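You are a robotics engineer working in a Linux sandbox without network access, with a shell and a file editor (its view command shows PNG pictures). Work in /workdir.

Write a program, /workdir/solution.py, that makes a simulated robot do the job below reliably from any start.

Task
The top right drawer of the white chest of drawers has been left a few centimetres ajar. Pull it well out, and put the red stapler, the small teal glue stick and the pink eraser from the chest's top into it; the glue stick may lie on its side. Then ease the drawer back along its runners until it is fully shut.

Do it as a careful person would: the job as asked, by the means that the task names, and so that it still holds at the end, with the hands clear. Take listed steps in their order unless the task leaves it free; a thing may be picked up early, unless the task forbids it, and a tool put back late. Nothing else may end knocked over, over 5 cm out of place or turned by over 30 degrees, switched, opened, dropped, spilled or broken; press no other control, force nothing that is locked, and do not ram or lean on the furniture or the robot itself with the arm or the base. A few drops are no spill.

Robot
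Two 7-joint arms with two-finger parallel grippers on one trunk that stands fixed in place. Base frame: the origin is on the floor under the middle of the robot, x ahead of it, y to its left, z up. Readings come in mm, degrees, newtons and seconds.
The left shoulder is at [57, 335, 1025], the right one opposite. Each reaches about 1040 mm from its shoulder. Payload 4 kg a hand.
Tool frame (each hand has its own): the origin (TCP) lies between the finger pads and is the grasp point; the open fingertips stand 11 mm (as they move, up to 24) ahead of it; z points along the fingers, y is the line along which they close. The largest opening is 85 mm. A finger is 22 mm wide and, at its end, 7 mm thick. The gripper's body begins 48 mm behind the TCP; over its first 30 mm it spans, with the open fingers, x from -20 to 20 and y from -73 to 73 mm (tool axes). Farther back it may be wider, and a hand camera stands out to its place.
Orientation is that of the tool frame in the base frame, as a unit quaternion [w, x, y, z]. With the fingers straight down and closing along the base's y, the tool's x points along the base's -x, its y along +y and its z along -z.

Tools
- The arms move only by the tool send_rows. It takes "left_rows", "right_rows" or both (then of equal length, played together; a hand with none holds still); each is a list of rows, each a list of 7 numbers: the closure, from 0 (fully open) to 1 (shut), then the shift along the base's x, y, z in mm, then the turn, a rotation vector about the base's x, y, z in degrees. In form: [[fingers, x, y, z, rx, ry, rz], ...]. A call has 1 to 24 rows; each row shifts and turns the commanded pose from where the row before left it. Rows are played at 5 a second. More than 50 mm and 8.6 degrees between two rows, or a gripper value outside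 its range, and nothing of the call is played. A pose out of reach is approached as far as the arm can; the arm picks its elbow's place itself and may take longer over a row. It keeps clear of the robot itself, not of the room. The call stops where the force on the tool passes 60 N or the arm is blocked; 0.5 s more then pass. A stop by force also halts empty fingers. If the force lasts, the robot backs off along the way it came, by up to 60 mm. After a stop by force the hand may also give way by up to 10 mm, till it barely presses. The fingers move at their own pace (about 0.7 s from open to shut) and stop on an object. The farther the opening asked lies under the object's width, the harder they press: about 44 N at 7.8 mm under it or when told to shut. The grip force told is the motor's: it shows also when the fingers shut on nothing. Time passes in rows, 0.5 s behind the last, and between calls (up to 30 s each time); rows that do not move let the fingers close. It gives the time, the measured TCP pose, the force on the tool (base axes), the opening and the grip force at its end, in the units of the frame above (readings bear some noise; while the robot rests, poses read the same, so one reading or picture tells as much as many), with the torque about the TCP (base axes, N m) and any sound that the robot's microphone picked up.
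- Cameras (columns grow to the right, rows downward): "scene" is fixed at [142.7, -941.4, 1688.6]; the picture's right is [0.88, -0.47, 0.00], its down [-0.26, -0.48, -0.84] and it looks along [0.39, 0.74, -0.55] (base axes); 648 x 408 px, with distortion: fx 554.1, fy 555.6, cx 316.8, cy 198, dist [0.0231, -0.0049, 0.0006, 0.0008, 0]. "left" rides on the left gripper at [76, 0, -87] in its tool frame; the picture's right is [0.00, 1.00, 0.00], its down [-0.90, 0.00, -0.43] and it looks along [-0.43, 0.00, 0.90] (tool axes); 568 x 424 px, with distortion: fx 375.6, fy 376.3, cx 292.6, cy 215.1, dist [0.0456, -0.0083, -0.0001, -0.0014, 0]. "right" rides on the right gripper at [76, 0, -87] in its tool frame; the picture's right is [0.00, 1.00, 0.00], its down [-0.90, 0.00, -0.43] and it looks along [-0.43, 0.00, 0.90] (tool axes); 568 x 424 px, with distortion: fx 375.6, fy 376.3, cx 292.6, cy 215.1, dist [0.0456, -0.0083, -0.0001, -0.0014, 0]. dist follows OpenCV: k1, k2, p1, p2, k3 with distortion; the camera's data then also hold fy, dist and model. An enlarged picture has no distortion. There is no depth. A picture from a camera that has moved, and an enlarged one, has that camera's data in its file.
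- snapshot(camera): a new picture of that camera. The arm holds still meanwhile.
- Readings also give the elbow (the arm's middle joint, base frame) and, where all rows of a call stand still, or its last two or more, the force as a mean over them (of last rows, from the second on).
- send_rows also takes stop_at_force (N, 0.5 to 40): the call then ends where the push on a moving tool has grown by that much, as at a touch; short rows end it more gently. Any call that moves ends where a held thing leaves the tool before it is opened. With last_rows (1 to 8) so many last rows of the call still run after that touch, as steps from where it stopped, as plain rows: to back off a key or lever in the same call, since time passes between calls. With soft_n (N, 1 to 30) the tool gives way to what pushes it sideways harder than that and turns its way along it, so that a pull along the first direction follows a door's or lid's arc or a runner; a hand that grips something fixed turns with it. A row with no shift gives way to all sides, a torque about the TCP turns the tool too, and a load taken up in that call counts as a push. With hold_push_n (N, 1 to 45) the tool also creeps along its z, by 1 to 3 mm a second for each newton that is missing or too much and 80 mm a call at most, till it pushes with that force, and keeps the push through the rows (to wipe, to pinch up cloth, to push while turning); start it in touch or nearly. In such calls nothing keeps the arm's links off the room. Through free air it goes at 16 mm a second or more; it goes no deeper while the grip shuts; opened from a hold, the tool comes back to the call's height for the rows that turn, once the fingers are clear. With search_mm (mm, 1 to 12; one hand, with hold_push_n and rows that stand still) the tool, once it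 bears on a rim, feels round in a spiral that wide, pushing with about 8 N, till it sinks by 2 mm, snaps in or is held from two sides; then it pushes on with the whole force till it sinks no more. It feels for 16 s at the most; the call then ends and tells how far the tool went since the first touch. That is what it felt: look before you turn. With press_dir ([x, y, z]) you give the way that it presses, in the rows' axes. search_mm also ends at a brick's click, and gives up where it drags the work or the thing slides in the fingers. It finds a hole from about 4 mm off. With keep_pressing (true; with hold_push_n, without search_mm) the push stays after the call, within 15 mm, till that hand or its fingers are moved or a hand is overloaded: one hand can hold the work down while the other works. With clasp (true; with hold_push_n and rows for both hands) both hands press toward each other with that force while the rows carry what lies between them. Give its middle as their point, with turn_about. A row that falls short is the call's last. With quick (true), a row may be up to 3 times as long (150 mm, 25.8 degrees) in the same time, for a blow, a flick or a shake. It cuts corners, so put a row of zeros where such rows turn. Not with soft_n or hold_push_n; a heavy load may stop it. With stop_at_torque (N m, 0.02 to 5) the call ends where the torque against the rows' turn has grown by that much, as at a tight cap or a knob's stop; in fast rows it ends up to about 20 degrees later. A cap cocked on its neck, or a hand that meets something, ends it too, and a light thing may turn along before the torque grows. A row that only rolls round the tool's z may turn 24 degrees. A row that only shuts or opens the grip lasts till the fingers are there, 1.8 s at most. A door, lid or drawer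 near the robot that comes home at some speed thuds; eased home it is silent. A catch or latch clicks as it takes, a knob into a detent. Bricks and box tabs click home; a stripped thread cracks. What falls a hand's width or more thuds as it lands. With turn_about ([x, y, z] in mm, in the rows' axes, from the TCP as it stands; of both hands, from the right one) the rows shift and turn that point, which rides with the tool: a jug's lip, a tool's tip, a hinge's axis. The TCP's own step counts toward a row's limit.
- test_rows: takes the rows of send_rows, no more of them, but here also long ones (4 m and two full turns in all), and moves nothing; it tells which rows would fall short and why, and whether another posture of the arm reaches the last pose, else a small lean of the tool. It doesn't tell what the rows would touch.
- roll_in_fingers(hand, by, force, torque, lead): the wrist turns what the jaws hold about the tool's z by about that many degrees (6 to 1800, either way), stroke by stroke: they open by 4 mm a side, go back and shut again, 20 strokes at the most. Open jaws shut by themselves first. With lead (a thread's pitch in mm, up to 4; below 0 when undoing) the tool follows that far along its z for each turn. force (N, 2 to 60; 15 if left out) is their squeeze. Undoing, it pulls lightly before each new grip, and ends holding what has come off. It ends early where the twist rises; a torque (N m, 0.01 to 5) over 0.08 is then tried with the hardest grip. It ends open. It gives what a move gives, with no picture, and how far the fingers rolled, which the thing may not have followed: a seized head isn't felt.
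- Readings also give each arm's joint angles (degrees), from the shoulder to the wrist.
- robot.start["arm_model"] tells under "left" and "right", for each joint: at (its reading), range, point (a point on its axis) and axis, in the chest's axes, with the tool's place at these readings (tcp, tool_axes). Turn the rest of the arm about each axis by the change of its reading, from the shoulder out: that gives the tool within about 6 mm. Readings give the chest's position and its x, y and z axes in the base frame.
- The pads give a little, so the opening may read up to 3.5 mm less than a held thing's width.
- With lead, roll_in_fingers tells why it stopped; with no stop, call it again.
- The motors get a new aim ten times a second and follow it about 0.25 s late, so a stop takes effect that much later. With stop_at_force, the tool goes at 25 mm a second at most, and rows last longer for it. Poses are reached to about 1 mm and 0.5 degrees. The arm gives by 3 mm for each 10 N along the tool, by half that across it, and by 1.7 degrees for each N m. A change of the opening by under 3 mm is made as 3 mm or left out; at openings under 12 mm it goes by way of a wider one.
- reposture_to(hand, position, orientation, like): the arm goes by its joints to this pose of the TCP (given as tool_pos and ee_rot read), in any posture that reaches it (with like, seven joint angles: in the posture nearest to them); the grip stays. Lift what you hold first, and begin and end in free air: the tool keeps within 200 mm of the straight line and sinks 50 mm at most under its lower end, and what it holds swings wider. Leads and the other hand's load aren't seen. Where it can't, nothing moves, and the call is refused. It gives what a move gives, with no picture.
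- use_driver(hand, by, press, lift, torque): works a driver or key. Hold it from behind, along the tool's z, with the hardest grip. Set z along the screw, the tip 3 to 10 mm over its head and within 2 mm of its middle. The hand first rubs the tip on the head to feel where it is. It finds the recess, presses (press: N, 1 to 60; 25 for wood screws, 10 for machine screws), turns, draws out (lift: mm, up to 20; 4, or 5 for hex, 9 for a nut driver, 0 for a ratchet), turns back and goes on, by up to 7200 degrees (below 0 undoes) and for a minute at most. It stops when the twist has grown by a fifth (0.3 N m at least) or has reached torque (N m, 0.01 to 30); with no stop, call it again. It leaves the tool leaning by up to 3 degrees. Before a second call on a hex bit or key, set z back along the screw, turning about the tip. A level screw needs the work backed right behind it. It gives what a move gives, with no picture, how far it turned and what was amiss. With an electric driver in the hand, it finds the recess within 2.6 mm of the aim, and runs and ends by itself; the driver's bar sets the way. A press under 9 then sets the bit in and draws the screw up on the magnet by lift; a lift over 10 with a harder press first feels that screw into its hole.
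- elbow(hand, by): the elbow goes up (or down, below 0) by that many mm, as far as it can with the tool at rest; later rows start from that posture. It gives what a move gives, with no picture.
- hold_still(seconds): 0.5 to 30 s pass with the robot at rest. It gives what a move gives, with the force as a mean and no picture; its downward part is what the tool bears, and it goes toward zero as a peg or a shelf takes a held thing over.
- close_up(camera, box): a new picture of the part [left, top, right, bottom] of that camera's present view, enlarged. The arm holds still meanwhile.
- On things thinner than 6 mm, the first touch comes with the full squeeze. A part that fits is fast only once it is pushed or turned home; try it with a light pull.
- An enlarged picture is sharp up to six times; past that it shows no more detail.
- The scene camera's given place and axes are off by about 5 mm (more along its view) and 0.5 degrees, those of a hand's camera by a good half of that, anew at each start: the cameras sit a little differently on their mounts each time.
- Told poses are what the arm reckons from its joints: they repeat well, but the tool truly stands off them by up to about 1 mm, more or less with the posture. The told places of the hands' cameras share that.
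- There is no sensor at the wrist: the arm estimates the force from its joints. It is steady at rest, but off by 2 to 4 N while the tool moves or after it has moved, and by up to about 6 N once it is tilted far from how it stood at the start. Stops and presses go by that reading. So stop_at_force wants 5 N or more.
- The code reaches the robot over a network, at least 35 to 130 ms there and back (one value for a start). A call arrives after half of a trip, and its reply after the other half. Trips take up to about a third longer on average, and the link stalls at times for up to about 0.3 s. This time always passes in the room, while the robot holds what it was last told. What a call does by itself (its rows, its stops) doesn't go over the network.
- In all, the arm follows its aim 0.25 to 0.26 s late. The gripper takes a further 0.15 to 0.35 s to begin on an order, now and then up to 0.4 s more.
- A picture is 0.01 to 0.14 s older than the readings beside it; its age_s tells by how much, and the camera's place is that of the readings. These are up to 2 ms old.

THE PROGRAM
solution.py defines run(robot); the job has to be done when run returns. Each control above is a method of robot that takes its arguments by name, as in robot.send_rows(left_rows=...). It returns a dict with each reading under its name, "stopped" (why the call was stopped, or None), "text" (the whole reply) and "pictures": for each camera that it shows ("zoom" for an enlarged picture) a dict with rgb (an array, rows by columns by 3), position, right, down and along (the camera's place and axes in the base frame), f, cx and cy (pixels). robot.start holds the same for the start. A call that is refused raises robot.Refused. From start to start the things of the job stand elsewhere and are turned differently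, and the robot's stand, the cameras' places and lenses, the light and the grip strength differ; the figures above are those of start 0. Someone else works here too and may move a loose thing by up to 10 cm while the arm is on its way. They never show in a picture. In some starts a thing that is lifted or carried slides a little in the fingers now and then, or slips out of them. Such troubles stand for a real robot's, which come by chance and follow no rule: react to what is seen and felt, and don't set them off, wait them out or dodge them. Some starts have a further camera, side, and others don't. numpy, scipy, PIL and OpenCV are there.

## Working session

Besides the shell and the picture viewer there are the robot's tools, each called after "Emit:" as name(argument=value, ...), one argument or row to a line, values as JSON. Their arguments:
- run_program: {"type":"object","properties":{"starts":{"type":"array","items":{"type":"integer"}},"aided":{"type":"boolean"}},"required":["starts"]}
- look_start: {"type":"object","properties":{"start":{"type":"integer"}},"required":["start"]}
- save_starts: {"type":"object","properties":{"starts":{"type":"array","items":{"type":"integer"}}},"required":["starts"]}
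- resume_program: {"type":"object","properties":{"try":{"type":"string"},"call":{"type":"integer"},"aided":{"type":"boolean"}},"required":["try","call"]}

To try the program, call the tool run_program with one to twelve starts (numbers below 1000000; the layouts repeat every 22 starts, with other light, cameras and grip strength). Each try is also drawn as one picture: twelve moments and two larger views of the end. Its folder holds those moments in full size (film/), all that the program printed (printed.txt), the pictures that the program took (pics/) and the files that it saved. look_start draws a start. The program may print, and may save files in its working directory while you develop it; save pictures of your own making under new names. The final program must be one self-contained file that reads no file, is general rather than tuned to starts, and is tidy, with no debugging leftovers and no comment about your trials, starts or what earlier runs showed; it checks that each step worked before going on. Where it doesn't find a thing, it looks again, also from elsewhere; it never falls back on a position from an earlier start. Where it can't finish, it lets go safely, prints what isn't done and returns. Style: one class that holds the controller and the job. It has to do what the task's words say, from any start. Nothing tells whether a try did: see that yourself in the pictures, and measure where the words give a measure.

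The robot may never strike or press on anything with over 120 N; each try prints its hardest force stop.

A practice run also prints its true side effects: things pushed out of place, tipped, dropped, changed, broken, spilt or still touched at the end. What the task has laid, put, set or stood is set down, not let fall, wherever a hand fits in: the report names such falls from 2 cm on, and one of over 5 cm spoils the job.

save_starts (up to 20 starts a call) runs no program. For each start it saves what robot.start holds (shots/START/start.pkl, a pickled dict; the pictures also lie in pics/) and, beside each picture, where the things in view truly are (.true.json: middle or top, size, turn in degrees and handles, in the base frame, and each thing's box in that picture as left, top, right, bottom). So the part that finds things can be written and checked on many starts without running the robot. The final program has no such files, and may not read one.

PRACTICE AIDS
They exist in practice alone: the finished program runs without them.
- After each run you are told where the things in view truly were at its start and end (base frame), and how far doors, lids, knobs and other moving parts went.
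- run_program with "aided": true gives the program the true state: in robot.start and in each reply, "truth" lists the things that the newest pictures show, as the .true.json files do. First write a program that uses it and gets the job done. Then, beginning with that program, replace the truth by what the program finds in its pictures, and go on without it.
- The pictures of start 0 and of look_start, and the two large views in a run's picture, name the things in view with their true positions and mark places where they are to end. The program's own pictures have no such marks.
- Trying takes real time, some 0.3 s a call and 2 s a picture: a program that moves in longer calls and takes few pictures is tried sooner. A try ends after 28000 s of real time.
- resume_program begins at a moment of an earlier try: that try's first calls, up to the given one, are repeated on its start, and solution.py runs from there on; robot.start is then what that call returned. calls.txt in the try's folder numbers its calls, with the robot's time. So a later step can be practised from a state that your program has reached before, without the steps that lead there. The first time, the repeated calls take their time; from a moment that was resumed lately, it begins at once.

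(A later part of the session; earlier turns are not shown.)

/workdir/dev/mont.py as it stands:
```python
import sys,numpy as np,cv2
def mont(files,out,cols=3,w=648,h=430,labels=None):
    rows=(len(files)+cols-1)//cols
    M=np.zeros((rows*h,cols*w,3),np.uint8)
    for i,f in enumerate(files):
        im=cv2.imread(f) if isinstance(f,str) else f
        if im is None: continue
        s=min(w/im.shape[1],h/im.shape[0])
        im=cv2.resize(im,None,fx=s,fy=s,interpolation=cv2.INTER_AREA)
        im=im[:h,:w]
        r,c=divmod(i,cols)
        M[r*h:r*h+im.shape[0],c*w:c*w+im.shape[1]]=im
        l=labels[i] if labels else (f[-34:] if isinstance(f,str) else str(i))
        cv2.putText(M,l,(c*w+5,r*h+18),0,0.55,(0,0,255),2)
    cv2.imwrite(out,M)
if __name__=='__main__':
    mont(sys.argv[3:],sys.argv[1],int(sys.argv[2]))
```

View /workdir/dev/m1.png

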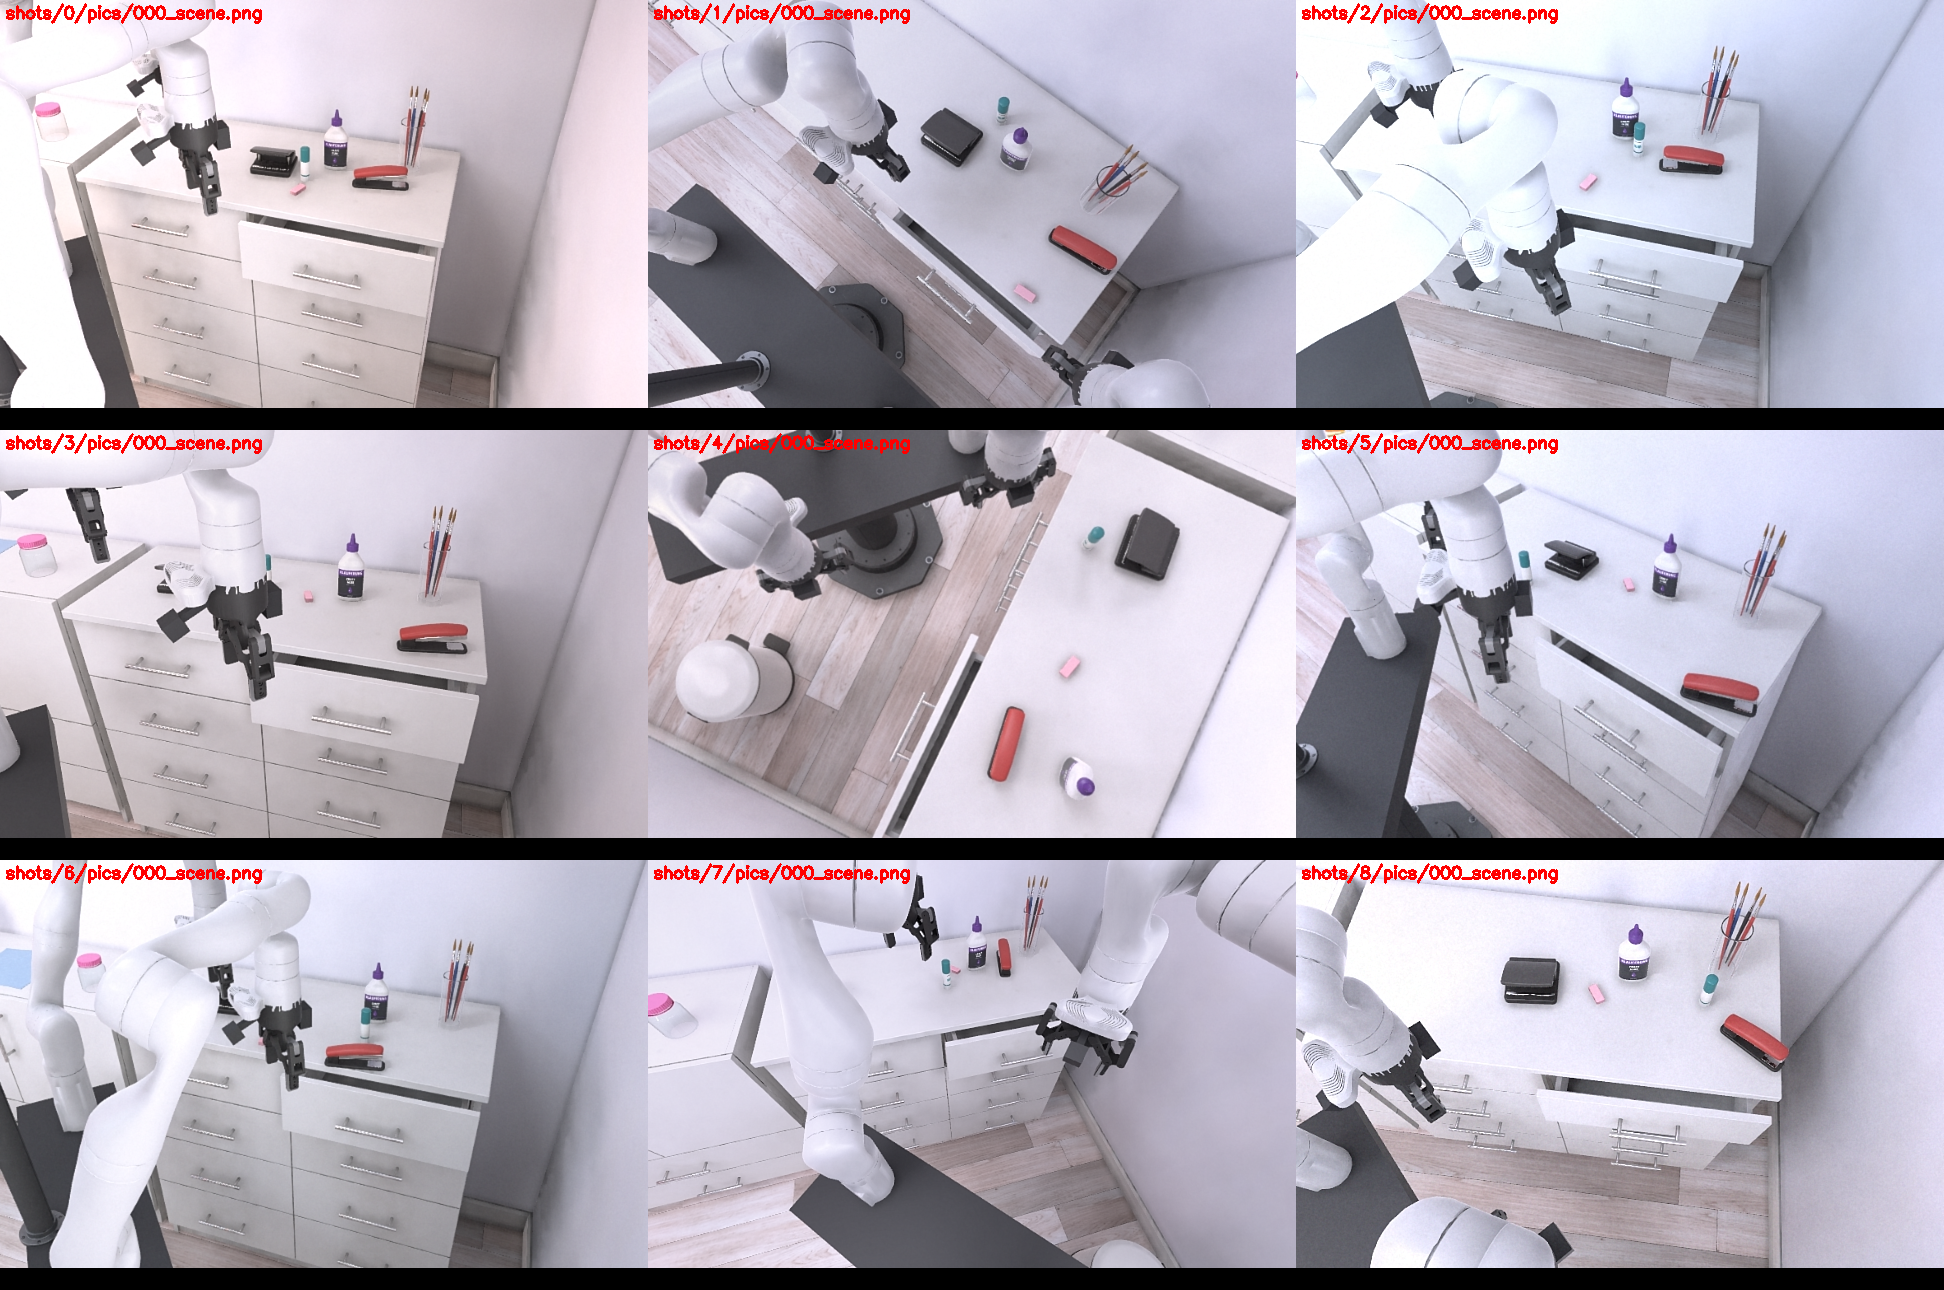

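View /workdir/dev/m2.png

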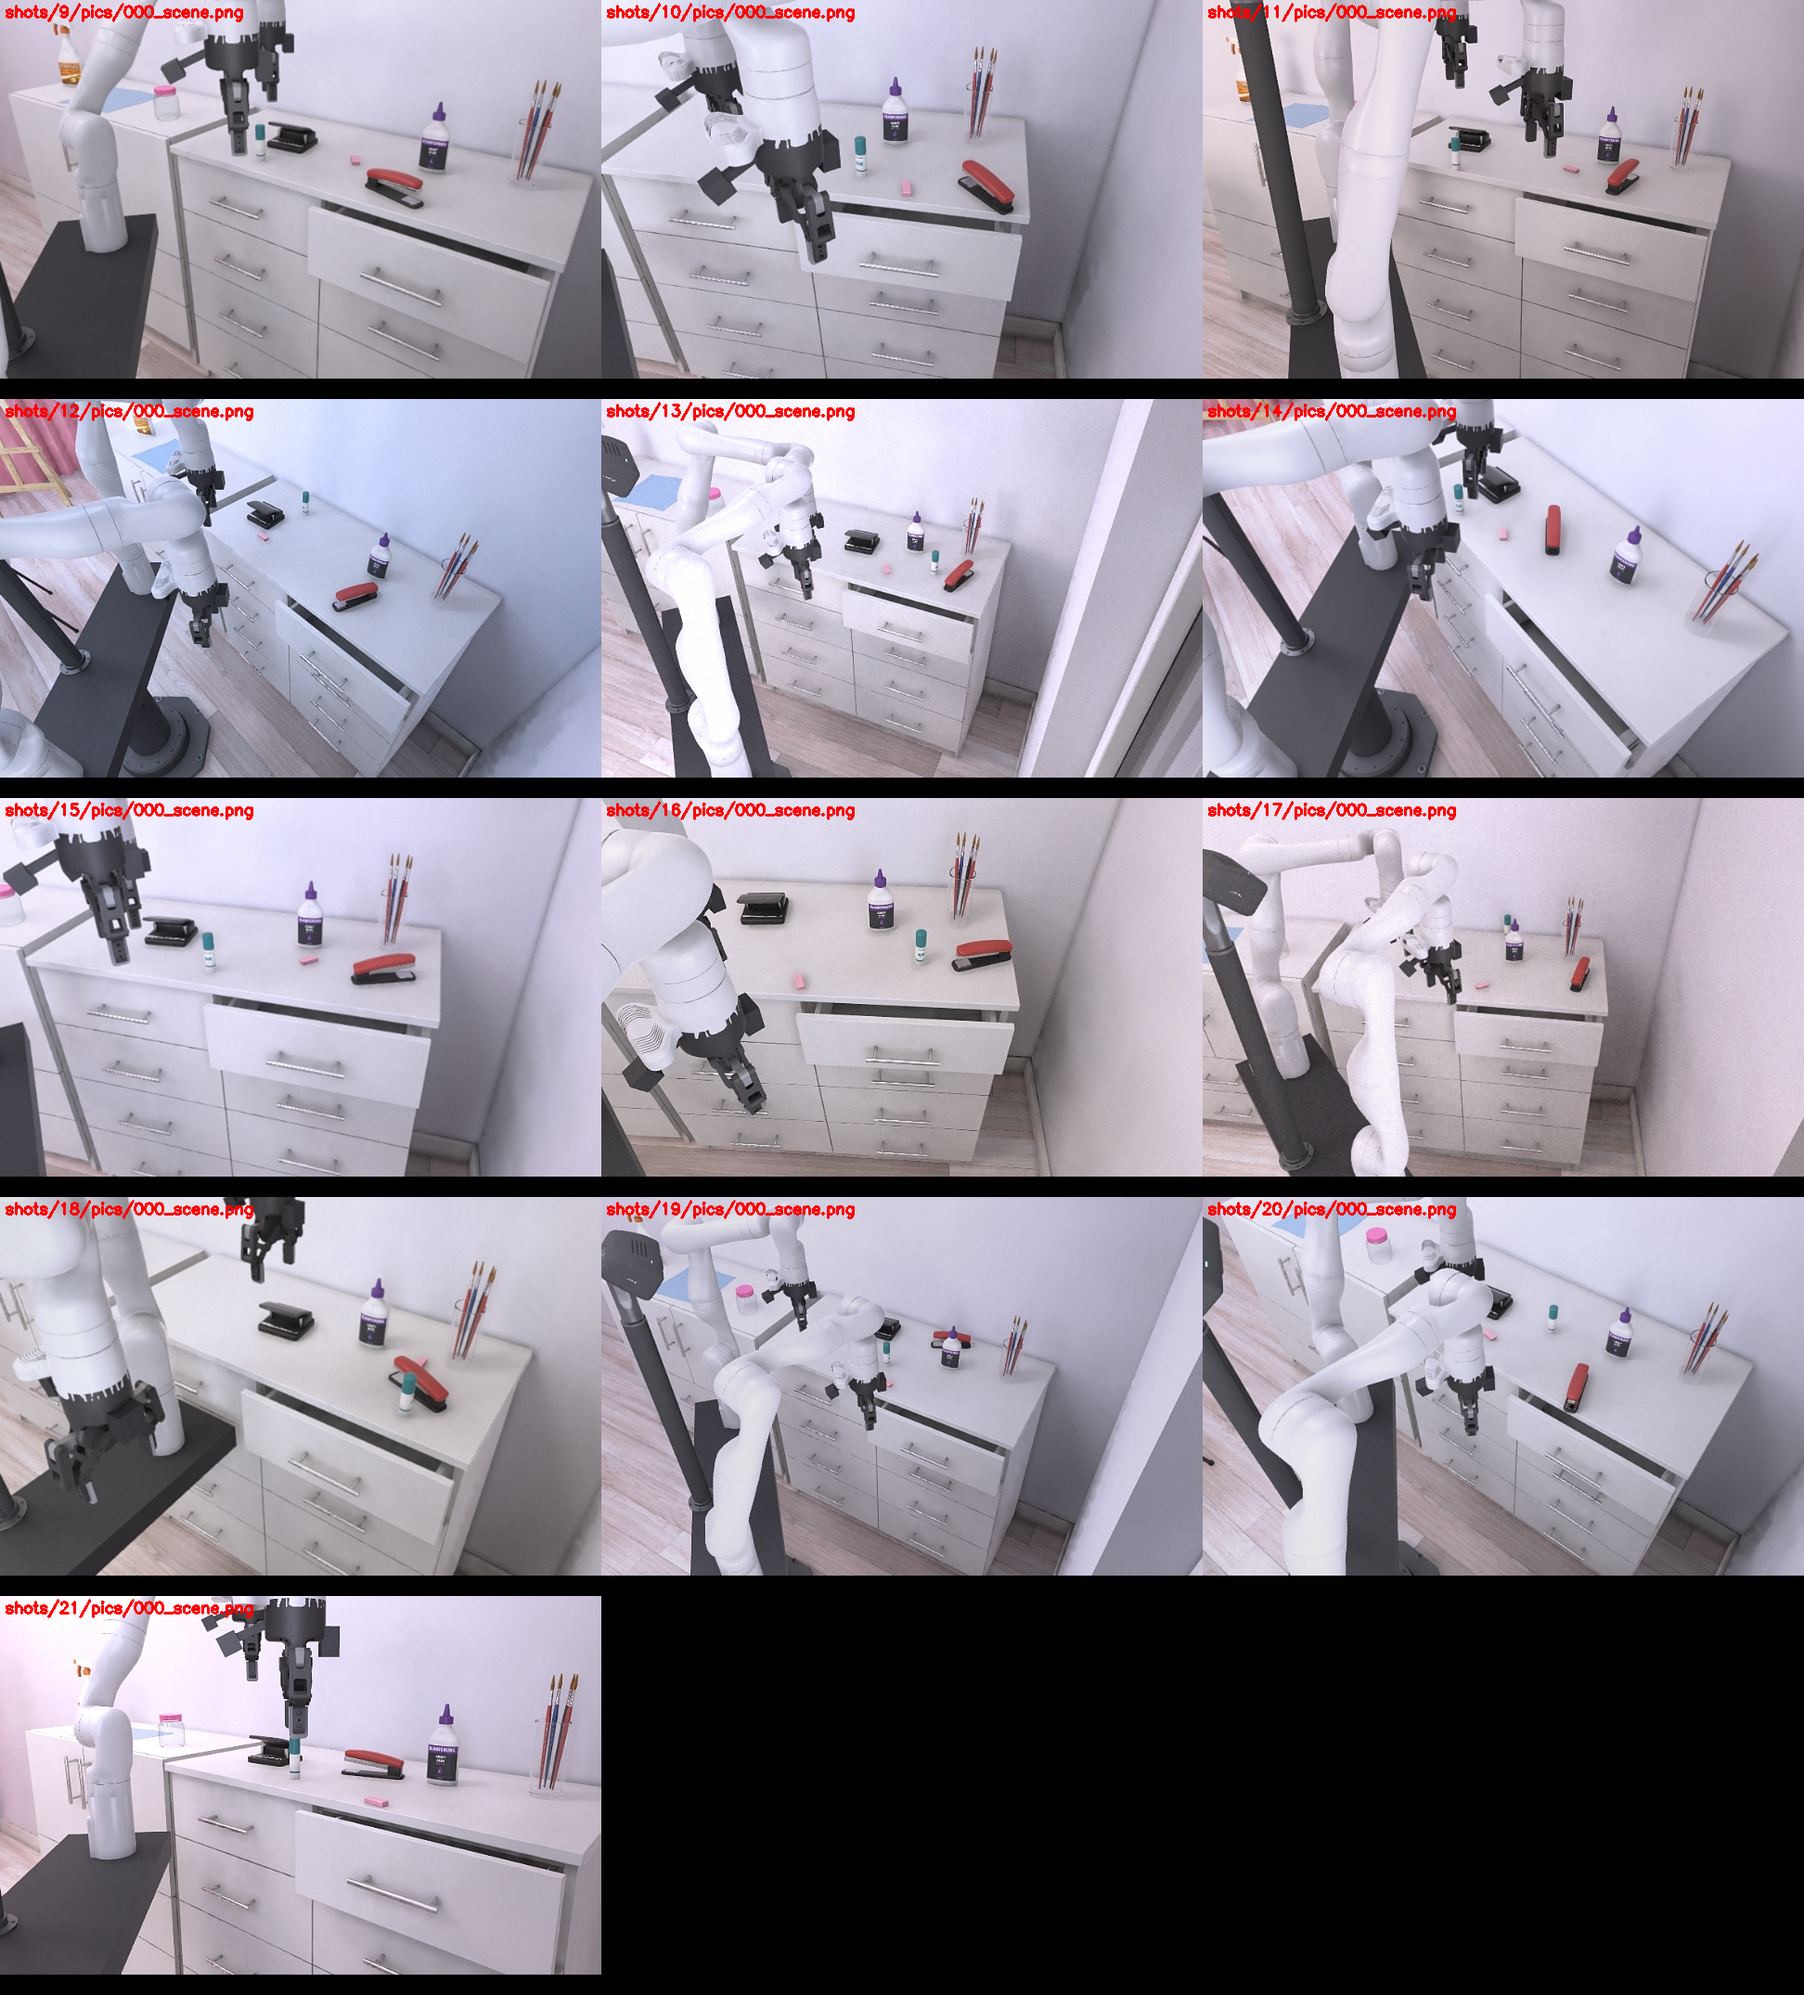

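```bash
cd /workdir; cat > dev/common.py <<'E'
import json,glob,pickle,sys,numpy as np,cv2
def load(s):
    st=pickle.load(open(f'/workdir/shots/{s}/start.pkl','rb'))
    th={}
    for f in glob.glob(f'/workdir/shots/{s}/pics/*.true.json'):
        for t in json.load(open(f))['things']:
            th.setdefault(t['name'],t)
    return st,th
def frame(th):
    d=th['top right craft chest drawer']
    n=np.array(d['axis']);n/=np.linalg.norm(n)
    v=-n;u=np.array([v[1],-v[0],0])
    o=np.array(d['handles'][0])+d['now']*v;o[2]=0
    return o,np.array([u,v,[0,0,1.]]).T
def project(p,P):
    P=np.atleast_2d(P)-p['position']
    x=P@p['right'];y=P@p['down'];z=P@p['along']
    x=x/z;y=y/z
    d=p.get('dist')
    if d is not None:
        r2=x*x+y*y;k=1+d[0]*r2+d[1]*r2*r2
        x,y=x*k+2*d[2]*x*y+d[3]*(r2+2*x*x),y*k+d[2]*(r2+2*y*y)+2*d[3]*x*y
    return np.c_[p['f']*x+p['cx'],p.get('fy',p['f'])*y+p['cy']]
def ray(p,uv):
    uv=np.atleast_2d(np.array(uv,float))
    K=np.array([[p['f'],0,p['cx']],[0,p.get('fy',p['f']),p['cy']],[0,0,1]])
    xy=cv2.undistortPoints(uv.reshape(-1,1,2),K,np.array(p.get('dist',np.zeros(5)),float)).reshape(-1,2)
    return xy[:,:1]*p['right']+xy[:,1:]*p['down']+p['along']
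def loadpic(f):
    p=json.load(open(f.replace('.png','.json')))
    p={k:(np.array(v) if isinstance(v,list) else v) for k,v in p.items()}
    p['rgb']=cv2.imread(f)[:,:,::-1].copy()
    return p
E
cat > dev/a1.py <<'E'
from common import *
for s in range(22):
    st,th=load(s);o,R=frame(th)
    c=lambda p:np.round(R.T@(np.array(p)-o))[:2].astype(int)
    L=np.array([57,335,1025]);Rr=np.array([57,-335,1025])
    out=f"{s:2d} base{c([0,0,0])} yaw{np.degrees(np.arctan2(R[1,0],R[0,0])):.0f} "
    for n in['stapler','glue stick','eraser']:
        p=np.array(th[n]['centre'])
        out+=f"| {n[:4]} {c(p)} dL{np.hypot(*(p-L)[:2]):.0f} dR{np.hypot(*(p-Rr)[:2]):.0f}"
        if n!='glue stick':
            a=lambda S:((th[n]['yaw']-np.degrees(np.arctan2(*(p-S)[1::-1]))+90)%180-90)
            out+=f" a{a(L):.0f}/{a(Rr):.0f} "
    for n in['hole punch','glue bottle','tall glass']:
        if n in th: out+=f"| {n[:6]} {c(th[n]['centre'])}"
    print(out)
E
cd dev; python3 a1.py; cd ..; python3 dev/mont.py dev/m1.png 3 $(for i in 1 2 3 4 5 6 10 18 20; do echo shots/$i/pics/000_side.png; done)
```

```text
 0 base[-494 -471] yaw-45 | stap [ 66 219] dL862 dR931 a-18/-61 | glue [-135  191] dL676 dR862| eras [-134  128] dL643 dR800 a40/-14 | hole p [-240  229]
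 1 base[-244 -421] yaw-90 | stap [169 208] dL942 dR577 a-29/-74 | glue [-161  340] dL819 dR748| eras [132  58] dL827 dR424 a-25/-78 | hole p [-220  229]| glue b [-74 279]| tall g [125 317]
 2 base[-494 -472] yaw-45 | stap [101 205] dL886 dR929 a-19/-62 | glue [-29 221] dL781 dR908| eras [-123  103] dL640 dR776 a39/-16 | hole p [-394  303]| glue b [-74 279]
 3 base[-494 -571] yaw-45 | stap [141  98] dL920 dR937 a-14/-57 | glue [-297  271] dL689 dR1042| eras [-178  248] dL746 dR1017 a65/24 
 4 base[-494 -521] yaw-45 | stap [-69 138] dL729 dR868 a-24/-72 | glue [-511  116] dL402 dR884| eras [-264  189] dL607 dR908 a-60/72 | hole p [-558  229]
 5 base[-444 -472] yaw-45 | stap [187  67] dL868 dR816 a-1/-47 | glue [-373   96] dL395 dR792| eras [-164  248] dL650 dR916 a-83/50 | hole p [-339  228]
 6 base[-544 -471] yaw-45 | stap [-70  50] dL713 dR743 a-10/-65 | glue [-74 163] dL755 dR852| eras [-313   69] dL502 dR738 a-25/-87 | hole p [-487  229]
 7 base[-294 -571] yaw-45 | stap [ 23 274] dL765 dR1042 a29/-11 | glue [-191  199] dL576 dR981| eras [-152  277] dL664 dR1053 a73/35 | glue b [-74 279]
 8 base[-494 -471] yaw-45 | stap [192 135] dL942 dR901 a-55/82 | glue [ 89 228] dL887 dR947| eras [-147  217] dL682 dR887 a86/38 | hole p [-291  229]
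 9 base[-494 -521] yaw-45 | stap [-95  96] dL685 dR822 a-46/83 | glue [-464   88] dL402 dR843| eras [-255  217] dL634 dR936 a77/32 | hole p [-461  228]| glue b [-74 279]
10 base[-494 -521] yaw-45 | stap [161  80] dL911 dR882 a-66/70 | glue [-120  110] dL672 dR834| eras [-7 66] dL750 dR811 a78/27 | hole p [-337  229]
11 base[-494 -472] yaw-45 | stap [  6 137] dL771 dR836 a54/4 | glue [-461   38] dL326 dR747| eras [-152  168] dL649 dR839 a-47/81 
12 base[-544 -521] yaw-45 | stap [-54 142] dL787 dR885 a42/-5 | glue [-477  359] dL658 dR1096| eras [-483  143] dL465 dR887 a-59/73 | hole p [-564  228]
13 base[-494 -521] yaw-45 | stap [135 164] dL921 dR949 a46/4 | glue [ 40 172] dL840 dR926| eras [-126  117] dL670 dR839 a88/37 | hole p [-276  229]
14 base[-443 -421] yaw-45 | stap [-291  235] dL515 dR862 a-87/42 | glue [-517   78] dL254 dR779| eras [-372  127] dL381 dR772 a-80/40 | hole p [-550  228]| glue b [-74 279]
15 base[-544 -471] yaw-45 | stap [129 158] dL938 dR916 a1/-41 | glue [-270   91] dL550 dR759| eras [-56 192] dL786 dR885 a17/-30 | hole p [-446  229]
16 base[-544 -521] yaw-45 | stap [179 164] dL1006 dR988 a-3/-42 | glue [ 30 149] dL865 dR916| eras [-247   62] dL580 dR779 a80/23 
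17 base[-544 -471] yaw-45 | stap [166 188] dL984 dR959 a52/12 | glue [-117  443] dL891 dR1120| eras [-166  103] dL646 dR777 a4/-52 | hole p [-393  309]
18 base[-444 -471] yaw0 | stap [ 91 165] dL565 dR1082 a-54/-86 | glue [98 87] dL534 dR1016| eras [ 57 262] dL596 dR1157 a48/23 | hole p [-292  229]| glue b [-74 279]
19 base[-494 -472] yaw-45 | stap [-124  393] dL815 dR1065 a-17/-56 | glue [-275  173] dL554 dR843| eras [-224   84] dL543 dR752 a-44/76 
20 base[-444 -521] yaw-45 | stap [-93  87] dL640 dR808 a76/22 | glue [-274  245] dL611 dR968| eras [-410  118] dL429 dR870 a-72/60 | hole p [-493  229]
21 base[-444 -472] yaw-45 | stap [-235  250] dL602 dR920 a-32/-78 | glue [-355  110] dL417 dR800| eras [-98  47] dL594 dR718 a-33/86 | hole p [-528  228]| glue b [-74 279]
```

View /workdir/dev/m1.png

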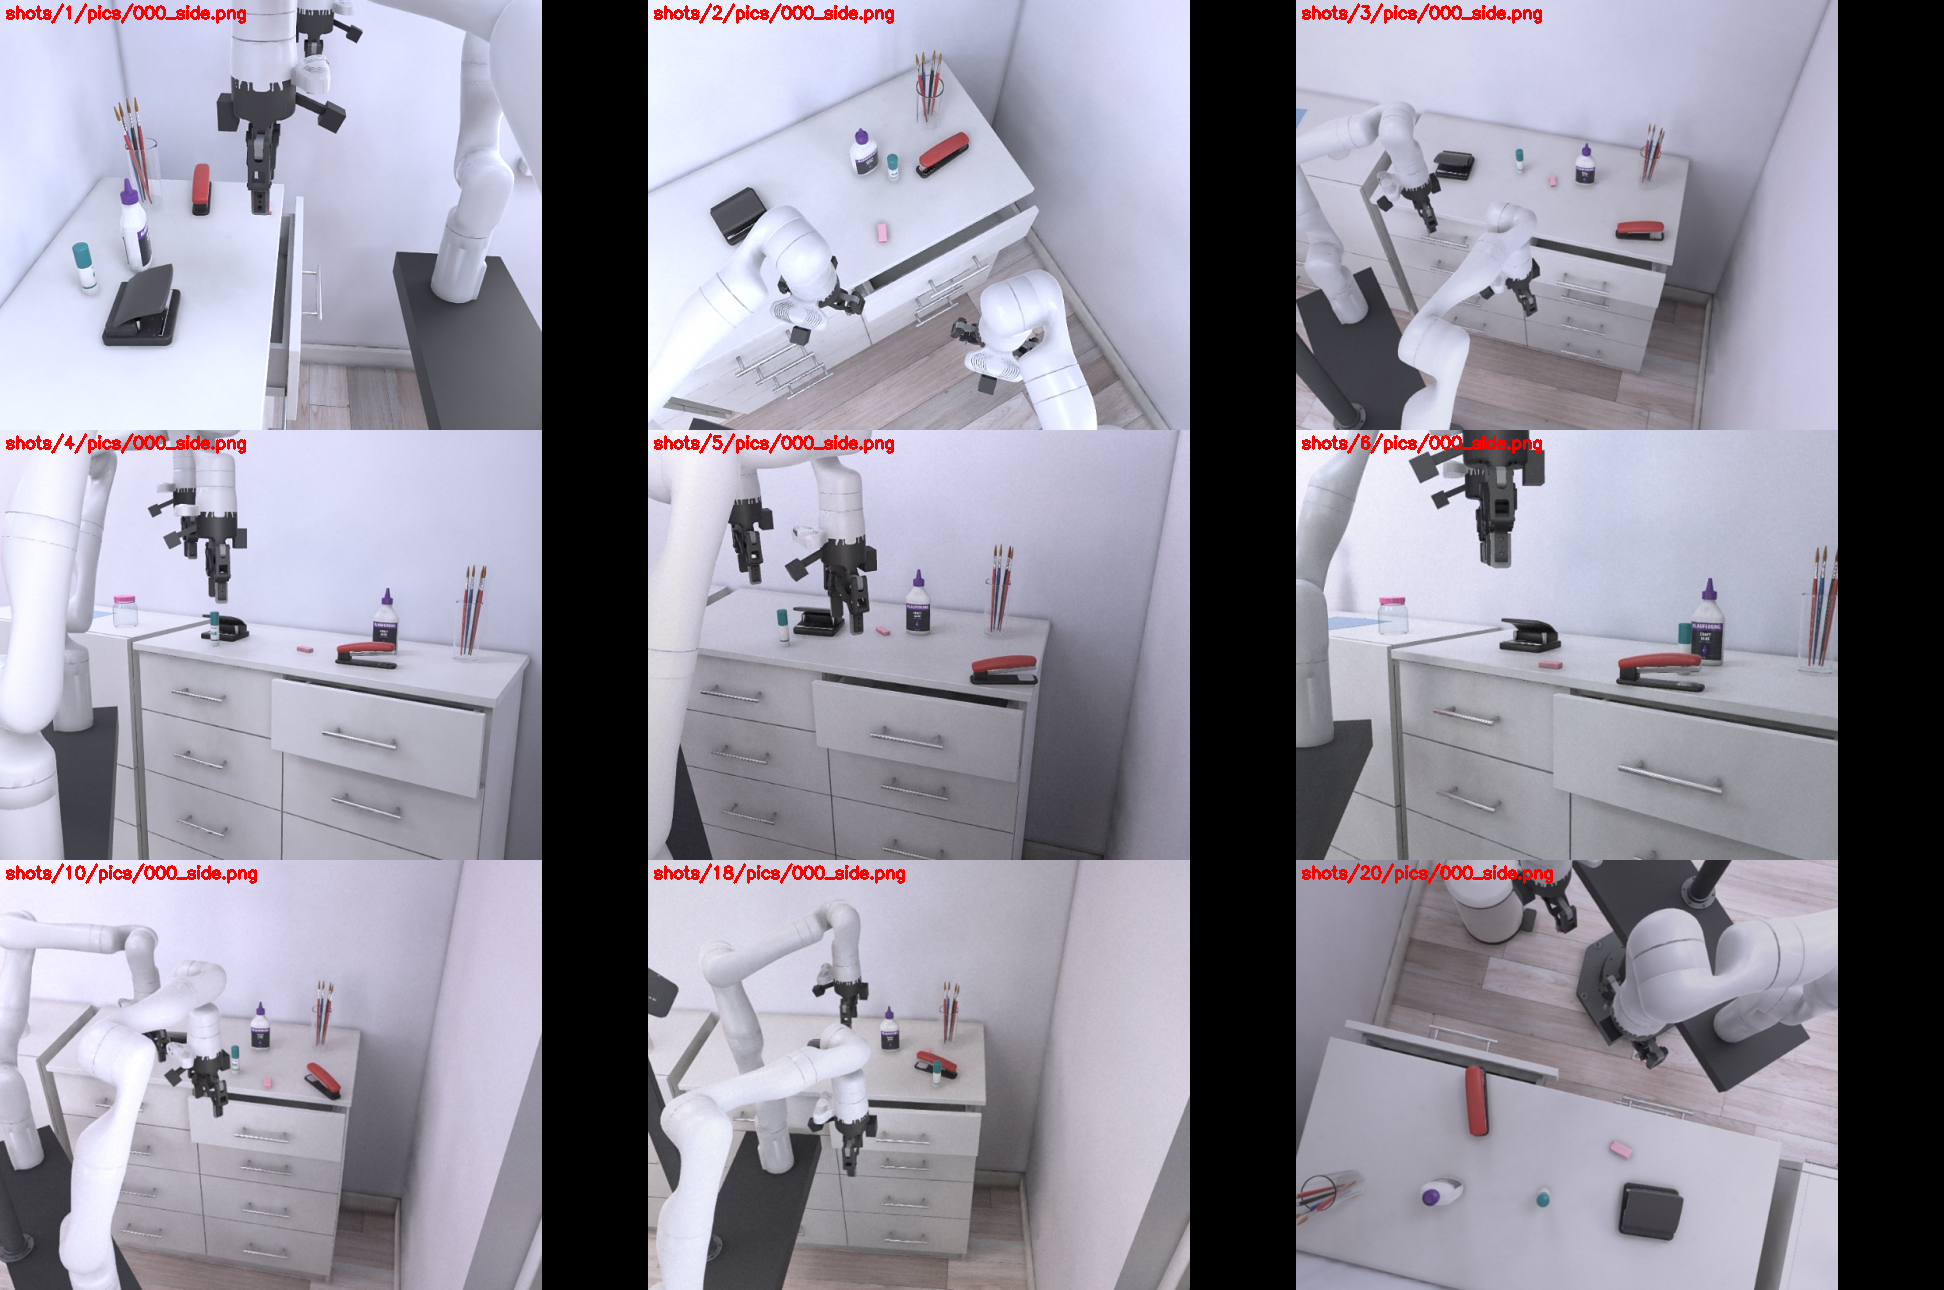

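```bash
cd /workdir; cat > solution.py <<'E'
import numpy as np, time
from scipy.spatial.transform import Rotation as Rot
def run(robot):
    S={'r':robot.start}
    print(robot.start.keys())
    print(robot.start['truth'])
    def pose(h):
        r=S['r'];q=r[h+'_ee_rot']
        return np.array(r[h+'_tool_pos']),Rot.from_quat([q[1],q[2],q[3],q[0]])
    def move(h,p,R,g=0.):
        p0,R0=pose(h);d=np.array(p)-p0;w=(R*R0.inv()).as_rotvec(degrees=True)
        n=int(max(np.linalg.norm(d)/40,np.linalg.norm(w)/8,0))+1
        rows=[[g,*(d/n),*(w/n)]]*n
        t=robot.test_rows(**{h+'_rows':rows[:24]});print('TEST',{k:v for k,v in t.items() if k!='pictures'})
        while rows:
            t0=time.time()
            S['r']=robot.send_rows(**{h+'_rows':rows[:24]});rows=rows[24:]
            print(time.time()-t0,S['r']['text'],list(S['r']['pictures']))
    def ori(tilt,head,spin=0):
        return Rot.from_euler('z',head,degrees=True)*Rot.from_euler('y',-tilt,degrees=True)*Rot.from_euler('x',180,degrees=True)*Rot.from_euler('z',spin,degrees=True)
    r=robot.close_up(camera='scene',box=[100,40,280,230]);print(r.keys(),r['text'],{k:v for k,v in r['pictures']['zoom'].items() if k!='rgb'},r['pictures']['zoom']['rgb'].shape)
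    robot.close_up(camera='scene',box=[220,190,450,340])
    robot.close_up(camera='scene',box=[320,130,440,210])
    move('left',[450,300,1250],ori(0,90))
    move('left',[500,400,1250],ori(0,0))
    robot.snapshot(camera='scene')
    robot.snapshot(camera='left')
    move('left',[700,250,1250],ori(40,0))
    robot.snapshot(camera='left')
    move('right',[400,-250,1200],ori(0,-90))
    move('right',[500,-200,1100],ori(0,-45))
    robot.snapshot(camera='right')
    robot.snapshot(camera='scene')
    move('right',[560,-140,1000],ori(0,45))
    robot.snapshot(camera='right')
    robot.snapshot(camera='scene')
    move('right',[600,-100,1000],ori(60,45))
    robot.snapshot(camera='right')
    robot.snapshot(camera='scene')
    for g in (0.25,0.5,0.75,1.0):
        p,R=pose('right')
        move('right',p,R,g)
        r=robot.snapshot(camera='right')
    print(r.keys(),r['text'])
E
```

```text
(no output)
```

Emit:
run_program(
  starts=[0],
  aided=true,
)

```text
start 0: the program ran to its end; ended at 18 s after 38 calls; force stops 0; side effects: none; picture: runs/003_start0/film.png
truly, at the start (base frame, mm): top right craft chest drawer middle [772.0, 73.0, 768.0], slid to 60.0 (shut 0.0, open 343.0); glue stick middle [722.0, 214.0, 948.0], turned 158.0 degrees; top right craft chest drawer inside top [813.0, 115.0, 730.0], turned -45.0 degrees; stapler middle [884.0, 92.0, 916.0], turned 146.0 degrees; eraser middle [678.0, 169.0, 906.0], turned -155.0 degrees; hole punch lever middle [669.0, 307.0, 958.0], turned to -0.0 degrees (shut 0.0, open 16.0); hole punch middle [675.0, 315.0, 919.0], turned -40.0 degrees; top left craft chest drawer middle [469.0, 461.0, 768.0], slid to 0.0 (shut 0.0, open 343.0)
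truly, at the end (base frame, mm): top right craft chest drawer middle [772.0, 73.0, 768.0], slid to 60.0 (shut 0.0, open 343.0); glue stick middle [722.0, 214.0, 948.0], turned 158.0 degrees; top right craft chest drawer inside top [813.0, 115.0, 730.0], turned -45.0 degrees; stapler middle [884.0, 92.0, 916.0], turned 146.0 degrees; eraser middle [678.0, 169.0, 906.0], turned -155.0 degrees; hole punch lever middle [669.0, 307.0, 958.0], turned to -0.0 degrees (shut 0.0, open 16.0); hole punch middle [675.0, 315.0, 919.0], turned -40.0 degrees
truly, parts that move: top right craft chest drawer slides from 0 (shut) to 343 (open) mm: 60 at the start, 60 to 60 on the way, 60 at the end; hole punch lever turns from 0 (shut) to 16 (open) degrees: -0 at the start, -0 to -0 on the way, -0 at the end; top left craft chest drawer slides from 0 (shut) to 343 (open) mm: 0 at the start, 0 to 0 on the way, 0 at the end
[1.29, 0.26, 0.09]
right_wrist_torque: [-0.03, 0.21, 0.16]
right_width: 21.2
right_grasp_force: 0.0
right_joint angles: [-30.6, 41.0, -116.0, 76.1, 43.0, 117.0, 175.9]
right_elbow: [287.0, -481.0, 1346.2]
right joints allow a turn about the tool's z of: [360.0, 0.0]
chest position: [-0.1, -0.2, 1024.8]
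chest axes: [[1.0, 0.0, 0.0], [0.0, 1.0, 0.0], [0.0, 0.0, 1.0]] []
TEST {'stopped': None, 'text': 'every row is in reach', 'every row is in reach': '', 'truth': [{'name': 'top right craft chest drawer', 'centre': [772.0, 73.0, 768.0], 'handles': [[640.0, -59.0, 786.0]], 'moves': 'slides', 'axis': [-0.71, -0.71, 0.0], 'now': 60.0, 'shut_open': [0.0, 343.0]}, {'name': 'glue stick', 'centre': [722.0, 214.0, 948.0], 'size': [25.0, 24.0, 97.0], 'yaw': 158.0, 'tilt': 0, 'foot_top_z': [900.0, 997.0]}, {'name': 'top right craft chest drawer inside', 'top': [813.0, 115.0, 730.0], 'size': [399.0, 354.0], 'yaw': -45.0}, {'name': 'stapler', 'centre': [884.0, 92.0, 916.0], 'size': [150.0, 38.0, 32.0], 'yaw': 146.0, 'tilt': 0, 'foot_top_z': [900.0, 932.0]}, {'name': 'eraser', 'centre': [678.0, 169.0, 906.0], 'size': [45.0, 20.0, 12.0], 'yaw': -155.0, 'tilt': 0, 'foot_top_z': [900.0, 912.0]}, {'name': 'hole punch lever', 'centre': [669.0, 307.0, 958.0], 'handles': [[652.0, 287.0, 972.0]], 'moves': 'turns', 'axis': [0.77, -0.64, 0.0], 'pivot': [694.0, 337.0, 934.0], 'now': -0.0, 'shut_open': [0.0, 16.0]}, {'name': 'hole punch', 'centre': [675.0, 315.0, 919.0], 'size': [115.0, 105.0, 38.0], 'yaw': -40.0, 'tilt': 0, 'foot_top_z': [900.0, 938.0]}]}
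1.0286061763763428 clock: 18.1
left_tool_pos: [429.6, 261.2, 1195.5]
left_ee_rot: [0.003, 0.418, 0.909, 0.002]
left_contact_force: [-1.5, -1.3, 0.7]
left_mean force: [-1.64, -1.36, 0.64]
left_wrist_torque: [0.37, -0.31, -0.01]
left_width: 85.2
left_grasp_force: 0.0
left_joint angles: [-33.9, 39.0, -106.6, 67.5, 43.3, 117.5, 175.9]
left_elbow: [268.0, 486.7, 1355.0]
right_tool_pos: [383.0, -219.0, 1185.2]
right_ee_rot: [0.009, -0.539, 0.842, -0.006]
right_contact_force: [1.2, 0.3, 0.0]
right_mean force: [1.28, 0.22, 0.11]
right_wrist_torque: [-0.06, 0.18, 0.17]
right_width: 0.0
right_grasp_force: 32.7
right_joint angles: [-30.6, 41.0, -116.0, 76.1, 43.0, 117.0, 175.9]
right_elbow: [287.0, -481.0, 1346.2]
right joints allow a turn about the tool's z of: [360.0, 0.0]
chest position: [-0.1, -0.2, 1024.8]
chest axes: [[1.0, 0.0, 0.0], [0.0, 1.0, 0.0], [0.0, 0.0, 1.0]] []
dict_keys(['stopped', 'text', 'taken', 'truth', 'pictures']) taken
```

```bash
cd /workdir/runs/003_start0; ls . pics film; cat calls.txt | cut -c1-200; sed 's/truth.*//' printed.txt | cut -c1-900 | head -90
```

```text
.:
calls.txt
film
film.png
pics
printed.txt
solution.py

film:
00_0s.png
01_3s.png
02_3s.png
03_10s.png
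04_11s.png
05_11s.png
06_12s.png
07_12s.png
08_13s.png
09_18s.png
10_18s.png
11_18s.png

pics:
000_left.json
000_left.png
000_right.json
000_right.png
000_scene.json
000_scene.png
001_zoom.json
001_zoom.png
002_zoom.json
002_zoom.png
003_zoom.json
003_zoom.png
008_scene.json
008_scene.png
009_left.json
009_left.png
012_left.json
012_left.png
018_right.json
018_right.png
019_scene.json
019_scene.png
022_right.json
022_right.png
023_scene.json
023_scene.png
026_right.json
026_right.png
027_scene.json
027_scene.png
030_right.json
030_right.png
033_right.json
033_right.png
036_right.json
036_right.png
040_right.json
040_right.png
1 0.1 s close_up
2 0.1 s close_up
3 0.2 s close_up
4 0.3 s test_rows
5 2.3 s send_rows
6 2.4 s test_rows
7 3.2 s send_rows
8 3.2 s snapshot
9 3.3 s snapshot
10 3.4 s test_rows
11 4.2 s send_rows
12 4.2 s snapshot
13 4.3 s test_rows
14 9.7 s send_rows
15 9.7 s test_rows
16 10.5 s send_rows
17 10.6 s snapshot
18 10.7 s snapshot
19 10.7 s test_rows
20 11.5 s send_rows
21 11.6 s snapshot
22 11.7 s snapshot
23 11.7 s test_rows
24 12.5 s send_rows
25 12.6 s snapshot
26 12.7 s snapshot
27 12.7 s test_rows
28 13.9 s send_rows
29 14.0 s snapshot
30 14.1 s test_rows
31 15.2 s send_rows
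32 15.3 s snapshot
33 15.4 s test_rows
34 16.8 s send_rows
35 16.8 s snapshot
36 16.9 s test_rows
37 18.1 s send_rows
38 18.2 s snapshot
dict_keys(['stopped', 'text', 'clock', 'left_tool_pos', 'left_ee_rot', 'left_contact_force', 'left_wrist_torque', 'left_width', 'left_grasp_force', 'left_joint angles', 'left_elbow', 'right_tool_pos', 'right_ee_rot', 'right_contact_force', 'right_wrist_torque', 'right_width', 'right_grasp_force', 'right_joint angles', 'right_elbow', 'chest position', 'chest axes', '
[{'name': 'top right craft chest drawer', 'centre': [772.0, 73.0, 768.0], 'handles': [[640.0, -59.0, 786.0]], 'moves': 'slides', 'axis': [-0.71, -0.71, 0.0], 'now': 60.0, 'shut_open': [0.0, 343.0]}, {'name': 'glue stick', 'centre': [722.0, 214.0, 948.0], 'size': [25.0, 24.0, 97.0], 'yaw': 158.0, 'tilt': 0, 'foot_top_z': [900.0, 997.0]}, {'name': 'top right craft chest drawer inside', 'top': [813.0, 115.0, 730.0], 'size': [399.0, 354.0], 'yaw': -45.0}, {'name': 'stapler', 'centre': [884.0, 92.0, 916.0], 'size': [150.0, 38.0, 32.0], 'yaw': 146.0, 'tilt': 0, 'foot_top_z': [900.0, 932.0]}, {'name': 'eraser', 'centre': [678.0, 169.0, 906.0], 'size': [45.0, 20.0, 12.0], 'yaw': -155.0, 'tilt': 0, 'foot_top_z': [900.0, 912.0]}, {'name': 'hole punch lever', 'centre': [669.0, 307.0, 958.0], 'handles': [[652.0, 287.0, 972.0]], 'moves': 'turns', 'axis': [0.77, -0.64, 0.0], 'pivot': [694.0, 337.0, 93
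dict_keys(['stopped', 'text', '2.17 times; it has an f, cx and cy of its own', '
TEST {'stopped': None, 'text': 'left hand would fall short: row 7, 8, 9, 10, 11, 12 (row 7: joint 6, 7 at its end (1 is at the shoulder); short by 7.0 mm and 4.0 degrees; another posture of the arm reaches the last pose)', 'left hand would fall short': 'row 7, 8, 9, 10, 11, 12 (row 7: joint 6, 7 at its end (1 is at the shoulder); short by 7.0 mm and 4.0 degrees; another posture of the arm reaches the last pose)', '
1.6757512092590332 clock: 2.3
left_tool_pos: [429.0, 261.8, 1196.9]
left_ee_rot: [0.004, 0.411, 0.912, -0.003]
left_contact_force: [-1.5, -0.7, 0.1]
left_wrist_torque: [0.3, -0.3, 0.03]
left_width: 85.2
left_grasp_force: 0.1
left_joint angles: [-34.4, 39.0, -106.8, 67.3, 42.9, 117.4, 175.2]
left_elbow: [267.1, 487.9, 1355.9]
left hand out of reach, approached as far as the arm can: row 7 (row 7: joint 6, 7 at its end (1 is at the shoulder); short by 7.0 mm and 4.0 degrees)
right_tool_pos: [339.9, -160.7, 1179.2]
right_ee_rot: [0.001, 0.0, 1.0, 0.0]
right_contact_force: [0.1, 0.0, -0.6]
right_wrist_torque: [-0.01, -0.01, -0.02]
right_width: 85.2
right_grasp_force: 0.1
right_joint angles: [34.0, 2.0, 3.2, 80.1, -0.1, 97.9, 149.2]
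right_elbow: [75.8, -325.9, 1445.0]
left joints allow a turn about the tool's z of: [0.0, -360.0]
chest position: [-0.1, -0.2, 1024.8]
chest axes: [[1.0, 0.0, 0.0], [0.0, 1.0, 0.0], [0.0, 0.0, 1.0]] []
TEST {'stopped': None, 'text': 'left hand would fall short: row 1, 2, 3, 4, 5, 6, 7, 8, 9, 10, 11, 12, 13, 14, 15, 16, 17 (row 1: joint 6, 7 at its end (1 is at the shoulder); short by 10.0 mm and 7.0 degrees; another posture of the arm reaches the last pose)', 'left hand would fall short': 'row 1, 2, 3, 4, 5, 6, 7, 8, 9, 10, 11, 12, 13, 14, 15, 16, 17 (row 1: joint 6, 7 at its end (1 is at the shoulder); short by 10.0 mm and 7.0 degrees; another posture of the arm reaches the last pose)', '
0.6471409797668457 clock: 3.2
left_tool_pos: [429.1, 261.9, 1195.8]
left_ee_rot: [0.002, 0.415, 0.91, -0.002]
left_contact_force: [-1.1, -0.8, 0.6]
left_wrist_torque: [0.34, -0.28, 0.03]
left_width: 85.2
left_grasp_force: 0.0
left_joint angles: [-34.4, 39.1, -106.8, 67.5, 42.9, 117.4, 175.5]
left_elbow: [268.0, 487.9, 1355.2]
left hand out of reach, approached as far as the arm can: row 1 (row 1: joint 6, 7 at its end (1 is at the shoulder); short by 10.0 mm and 7.0 degrees)
right_tool_pos: [339.9, -160.7, 1179.1]
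right_ee_rot: [0.0, 0.0, 1.0, -0.001]
right_contact_force: [0.2, -0.3, -0.6]
right_wrist_torque: [0.03, 0.02, -0.02]
right_width: 85.2
right_grasp_force: 0.1
right_joint angles: [34.0, 2.1, 3.2, 80.0, -0.1, 97.9, 149.2]
right_elbow: [75.8, -325.9, 1445.0]
left joints allow a turn about the tool's z of: [0.0, -360.0]
chest position: [-0.1, -0.2, 1024.8]
chest axes: [[1.0, 0.0, 0.0], [0.0, 1.0, 0.0], [0.0, 0.0, 1.0]] []
TEST {'stopped': None, 'text': 'left hand would fall short: row 1, 2, 3, 4, 5, 6, 7, 8, 9, 10, 11, 12, 13, 14, 15, 16, 17 (row 1: joint 6, 7 at its end (1 is at the shoulder); short by 16.0 mm and 8.0 degrees; another posture of the arm reaches the last pose)', 'left hand would fall short': 'row 1, 2, 3, 4, 5, 6, 7, 8, 9, 10, 11, 12, 13, 14, 15, 16, 17 (row 1: joint 6, 7 at its end (1 is at the shoulder); short by 16.0 mm and 8.0 degrees; another posture of the arm reaches the last pose)', '
0.6692211627960205 clock: 4.2
left_tool_pos: [429.6, 261.1, 1195.5]
left_ee_rot: [0.002, 0.419, 0.908, 0.002]
left_contact_force: [-1.9, -0.6, -1.0]
left_wrist_torque: [0.29, -0.38, -0.05]
left_width: 85.2
left_grasp_force: 0.0
left_joint angles: [-33.9, 39.0, -106.6, 67.5, 43.3, 117.5, 175.9]
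left_elbow: [268.1, 485.9, 1355.0]
left hand out of reach, approached as far as the arm can: row 1 (row 1: joint 6, 7 at its end (1 is at the shoulder); short by 16.0 mm and 8.0 degrees)
right_tool_pos: [339.9, -160.7, 1179.1]
right_ee_rot: [0.0, 0.0, 1.0, 0.0]
right_contact_force: [0.0, -0.4, -0.6]
right_wrist_torque: [0.06, -0.01, -0.02]
right_width: 85.2
right_grasp_force: 0.1
right_joint angles: [34.0, 2.0, 3.1, 80.0, 0.0, 97.9, 149.2]
right_elbow: [75.8, -325.9, 1445.0]
left joints allow a turn about the tool's z of: [0.0, -360.0]
chest position: [-0.1, -0.2, 1024.8]
chest axes: [[1.0, 0.0, 0.0], [0.0, 1.0, 0.0], [0.0, 0.0, 1.0]] []
TEST {'stopped': None, 'text': 'right hand would fall short: row 9, 10, 11, 12 (row 9: joint 6, 7 at its end (1 is at the shoulder); short by 7.0 mm and 5.0 degrees; another posture of the arm reaches the last pose)', 'right hand would fall short': 'row 9, 10, 11, 12 (row 9: joint 6, 7 at its end (1 is at the shoulder); short by 7.0 mm and 5.0 degrees; another posture of the arm reaches the last pose)', '
3.9595327377319336 clock: 9.7
left_tool_pos: [429.6, 261.1, 1195.5]
left_ee_rot: [0.003, 0.419, 0.908, 0.002]
left_contact_force: [-1.6, -0.7, 0.4]
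left_wrist_torque: [0.27, -0.36, 0.0]
left_width: 85.2
left_grasp_force: 0.0
left_joint angles: [-33.9, 39.0, -106.6, 67.5, 43.3, 117.5, 175.9]
left_elbow: [267.9, 487.0, 1356.1]
right_tool_pos: [381.2, -222.3, 1191.8]
right_ee_rot: [0.003, -0.52, 0.854, 0.001]
right_contact_force: [1.1, 0.6, -1.4]
right_wrist_torque: [-0.15, 0.27, -0.11]
right_width: 85.2
right_grasp_force: 0.1
right_joint angles: [-31.6, 39.9, -114.8, 74.4, 41.2, 117.3, 175.4]
right_elbow: [278.0, -481.0, 1351.1]
right hand out of reach, approached as far as the arm can: row 9 (row 9: joint 6, 7 at its end (1 is at the shoulder); short by 7.0 mm and 5.0 degrees)
right joints allow a turn about the tool's z of: [360.0, 0.0]
chest position: [-0.1, -0.2, 1024.8]
```

```bash
cd /workdir/runs/003_start0; cat pics/001_zoom.json; python3 ../../dev/mont.py ../../dev/m1.png 3 pics/001_zoom.png pics/002_zoom.png pics/003_zoom.png pics/008_scene.png pics/009_left.png pics/018_right.png pics/030_right.png pics/036_right.png pics/040_right.png; grep -n "width\|grasp_force" printed.txt | tail -16
```

```text
{"position": [142.7, -941.4, 1688.6], "right": [0.8823, -0.4708, 0.0], "down": [-0.2582, -0.4838, -0.8362], "along": [0.3936, 0.7378, -0.5484], "f": 1202.2, "cx": 598.3, "cy": 341.4, "age_s": 0.041}165:left_width: 85.2
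166:left_grasp_force: 0.0
174:right_width: 64.4
175:right_grasp_force: 0.1
188:left_width: 85.2
189:left_grasp_force: 0.1
197:right_width: 42.4
198:right_grasp_force: 0.1
211:left_width: 85.2
212:left_grasp_force: 0.1
220:right_width: 21.2
221:right_grasp_force: 0.0
234:left_width: 85.2
235:left_grasp_force: 0.0
243:right_width: 0.0
244:right_grasp_force: 32.7
```

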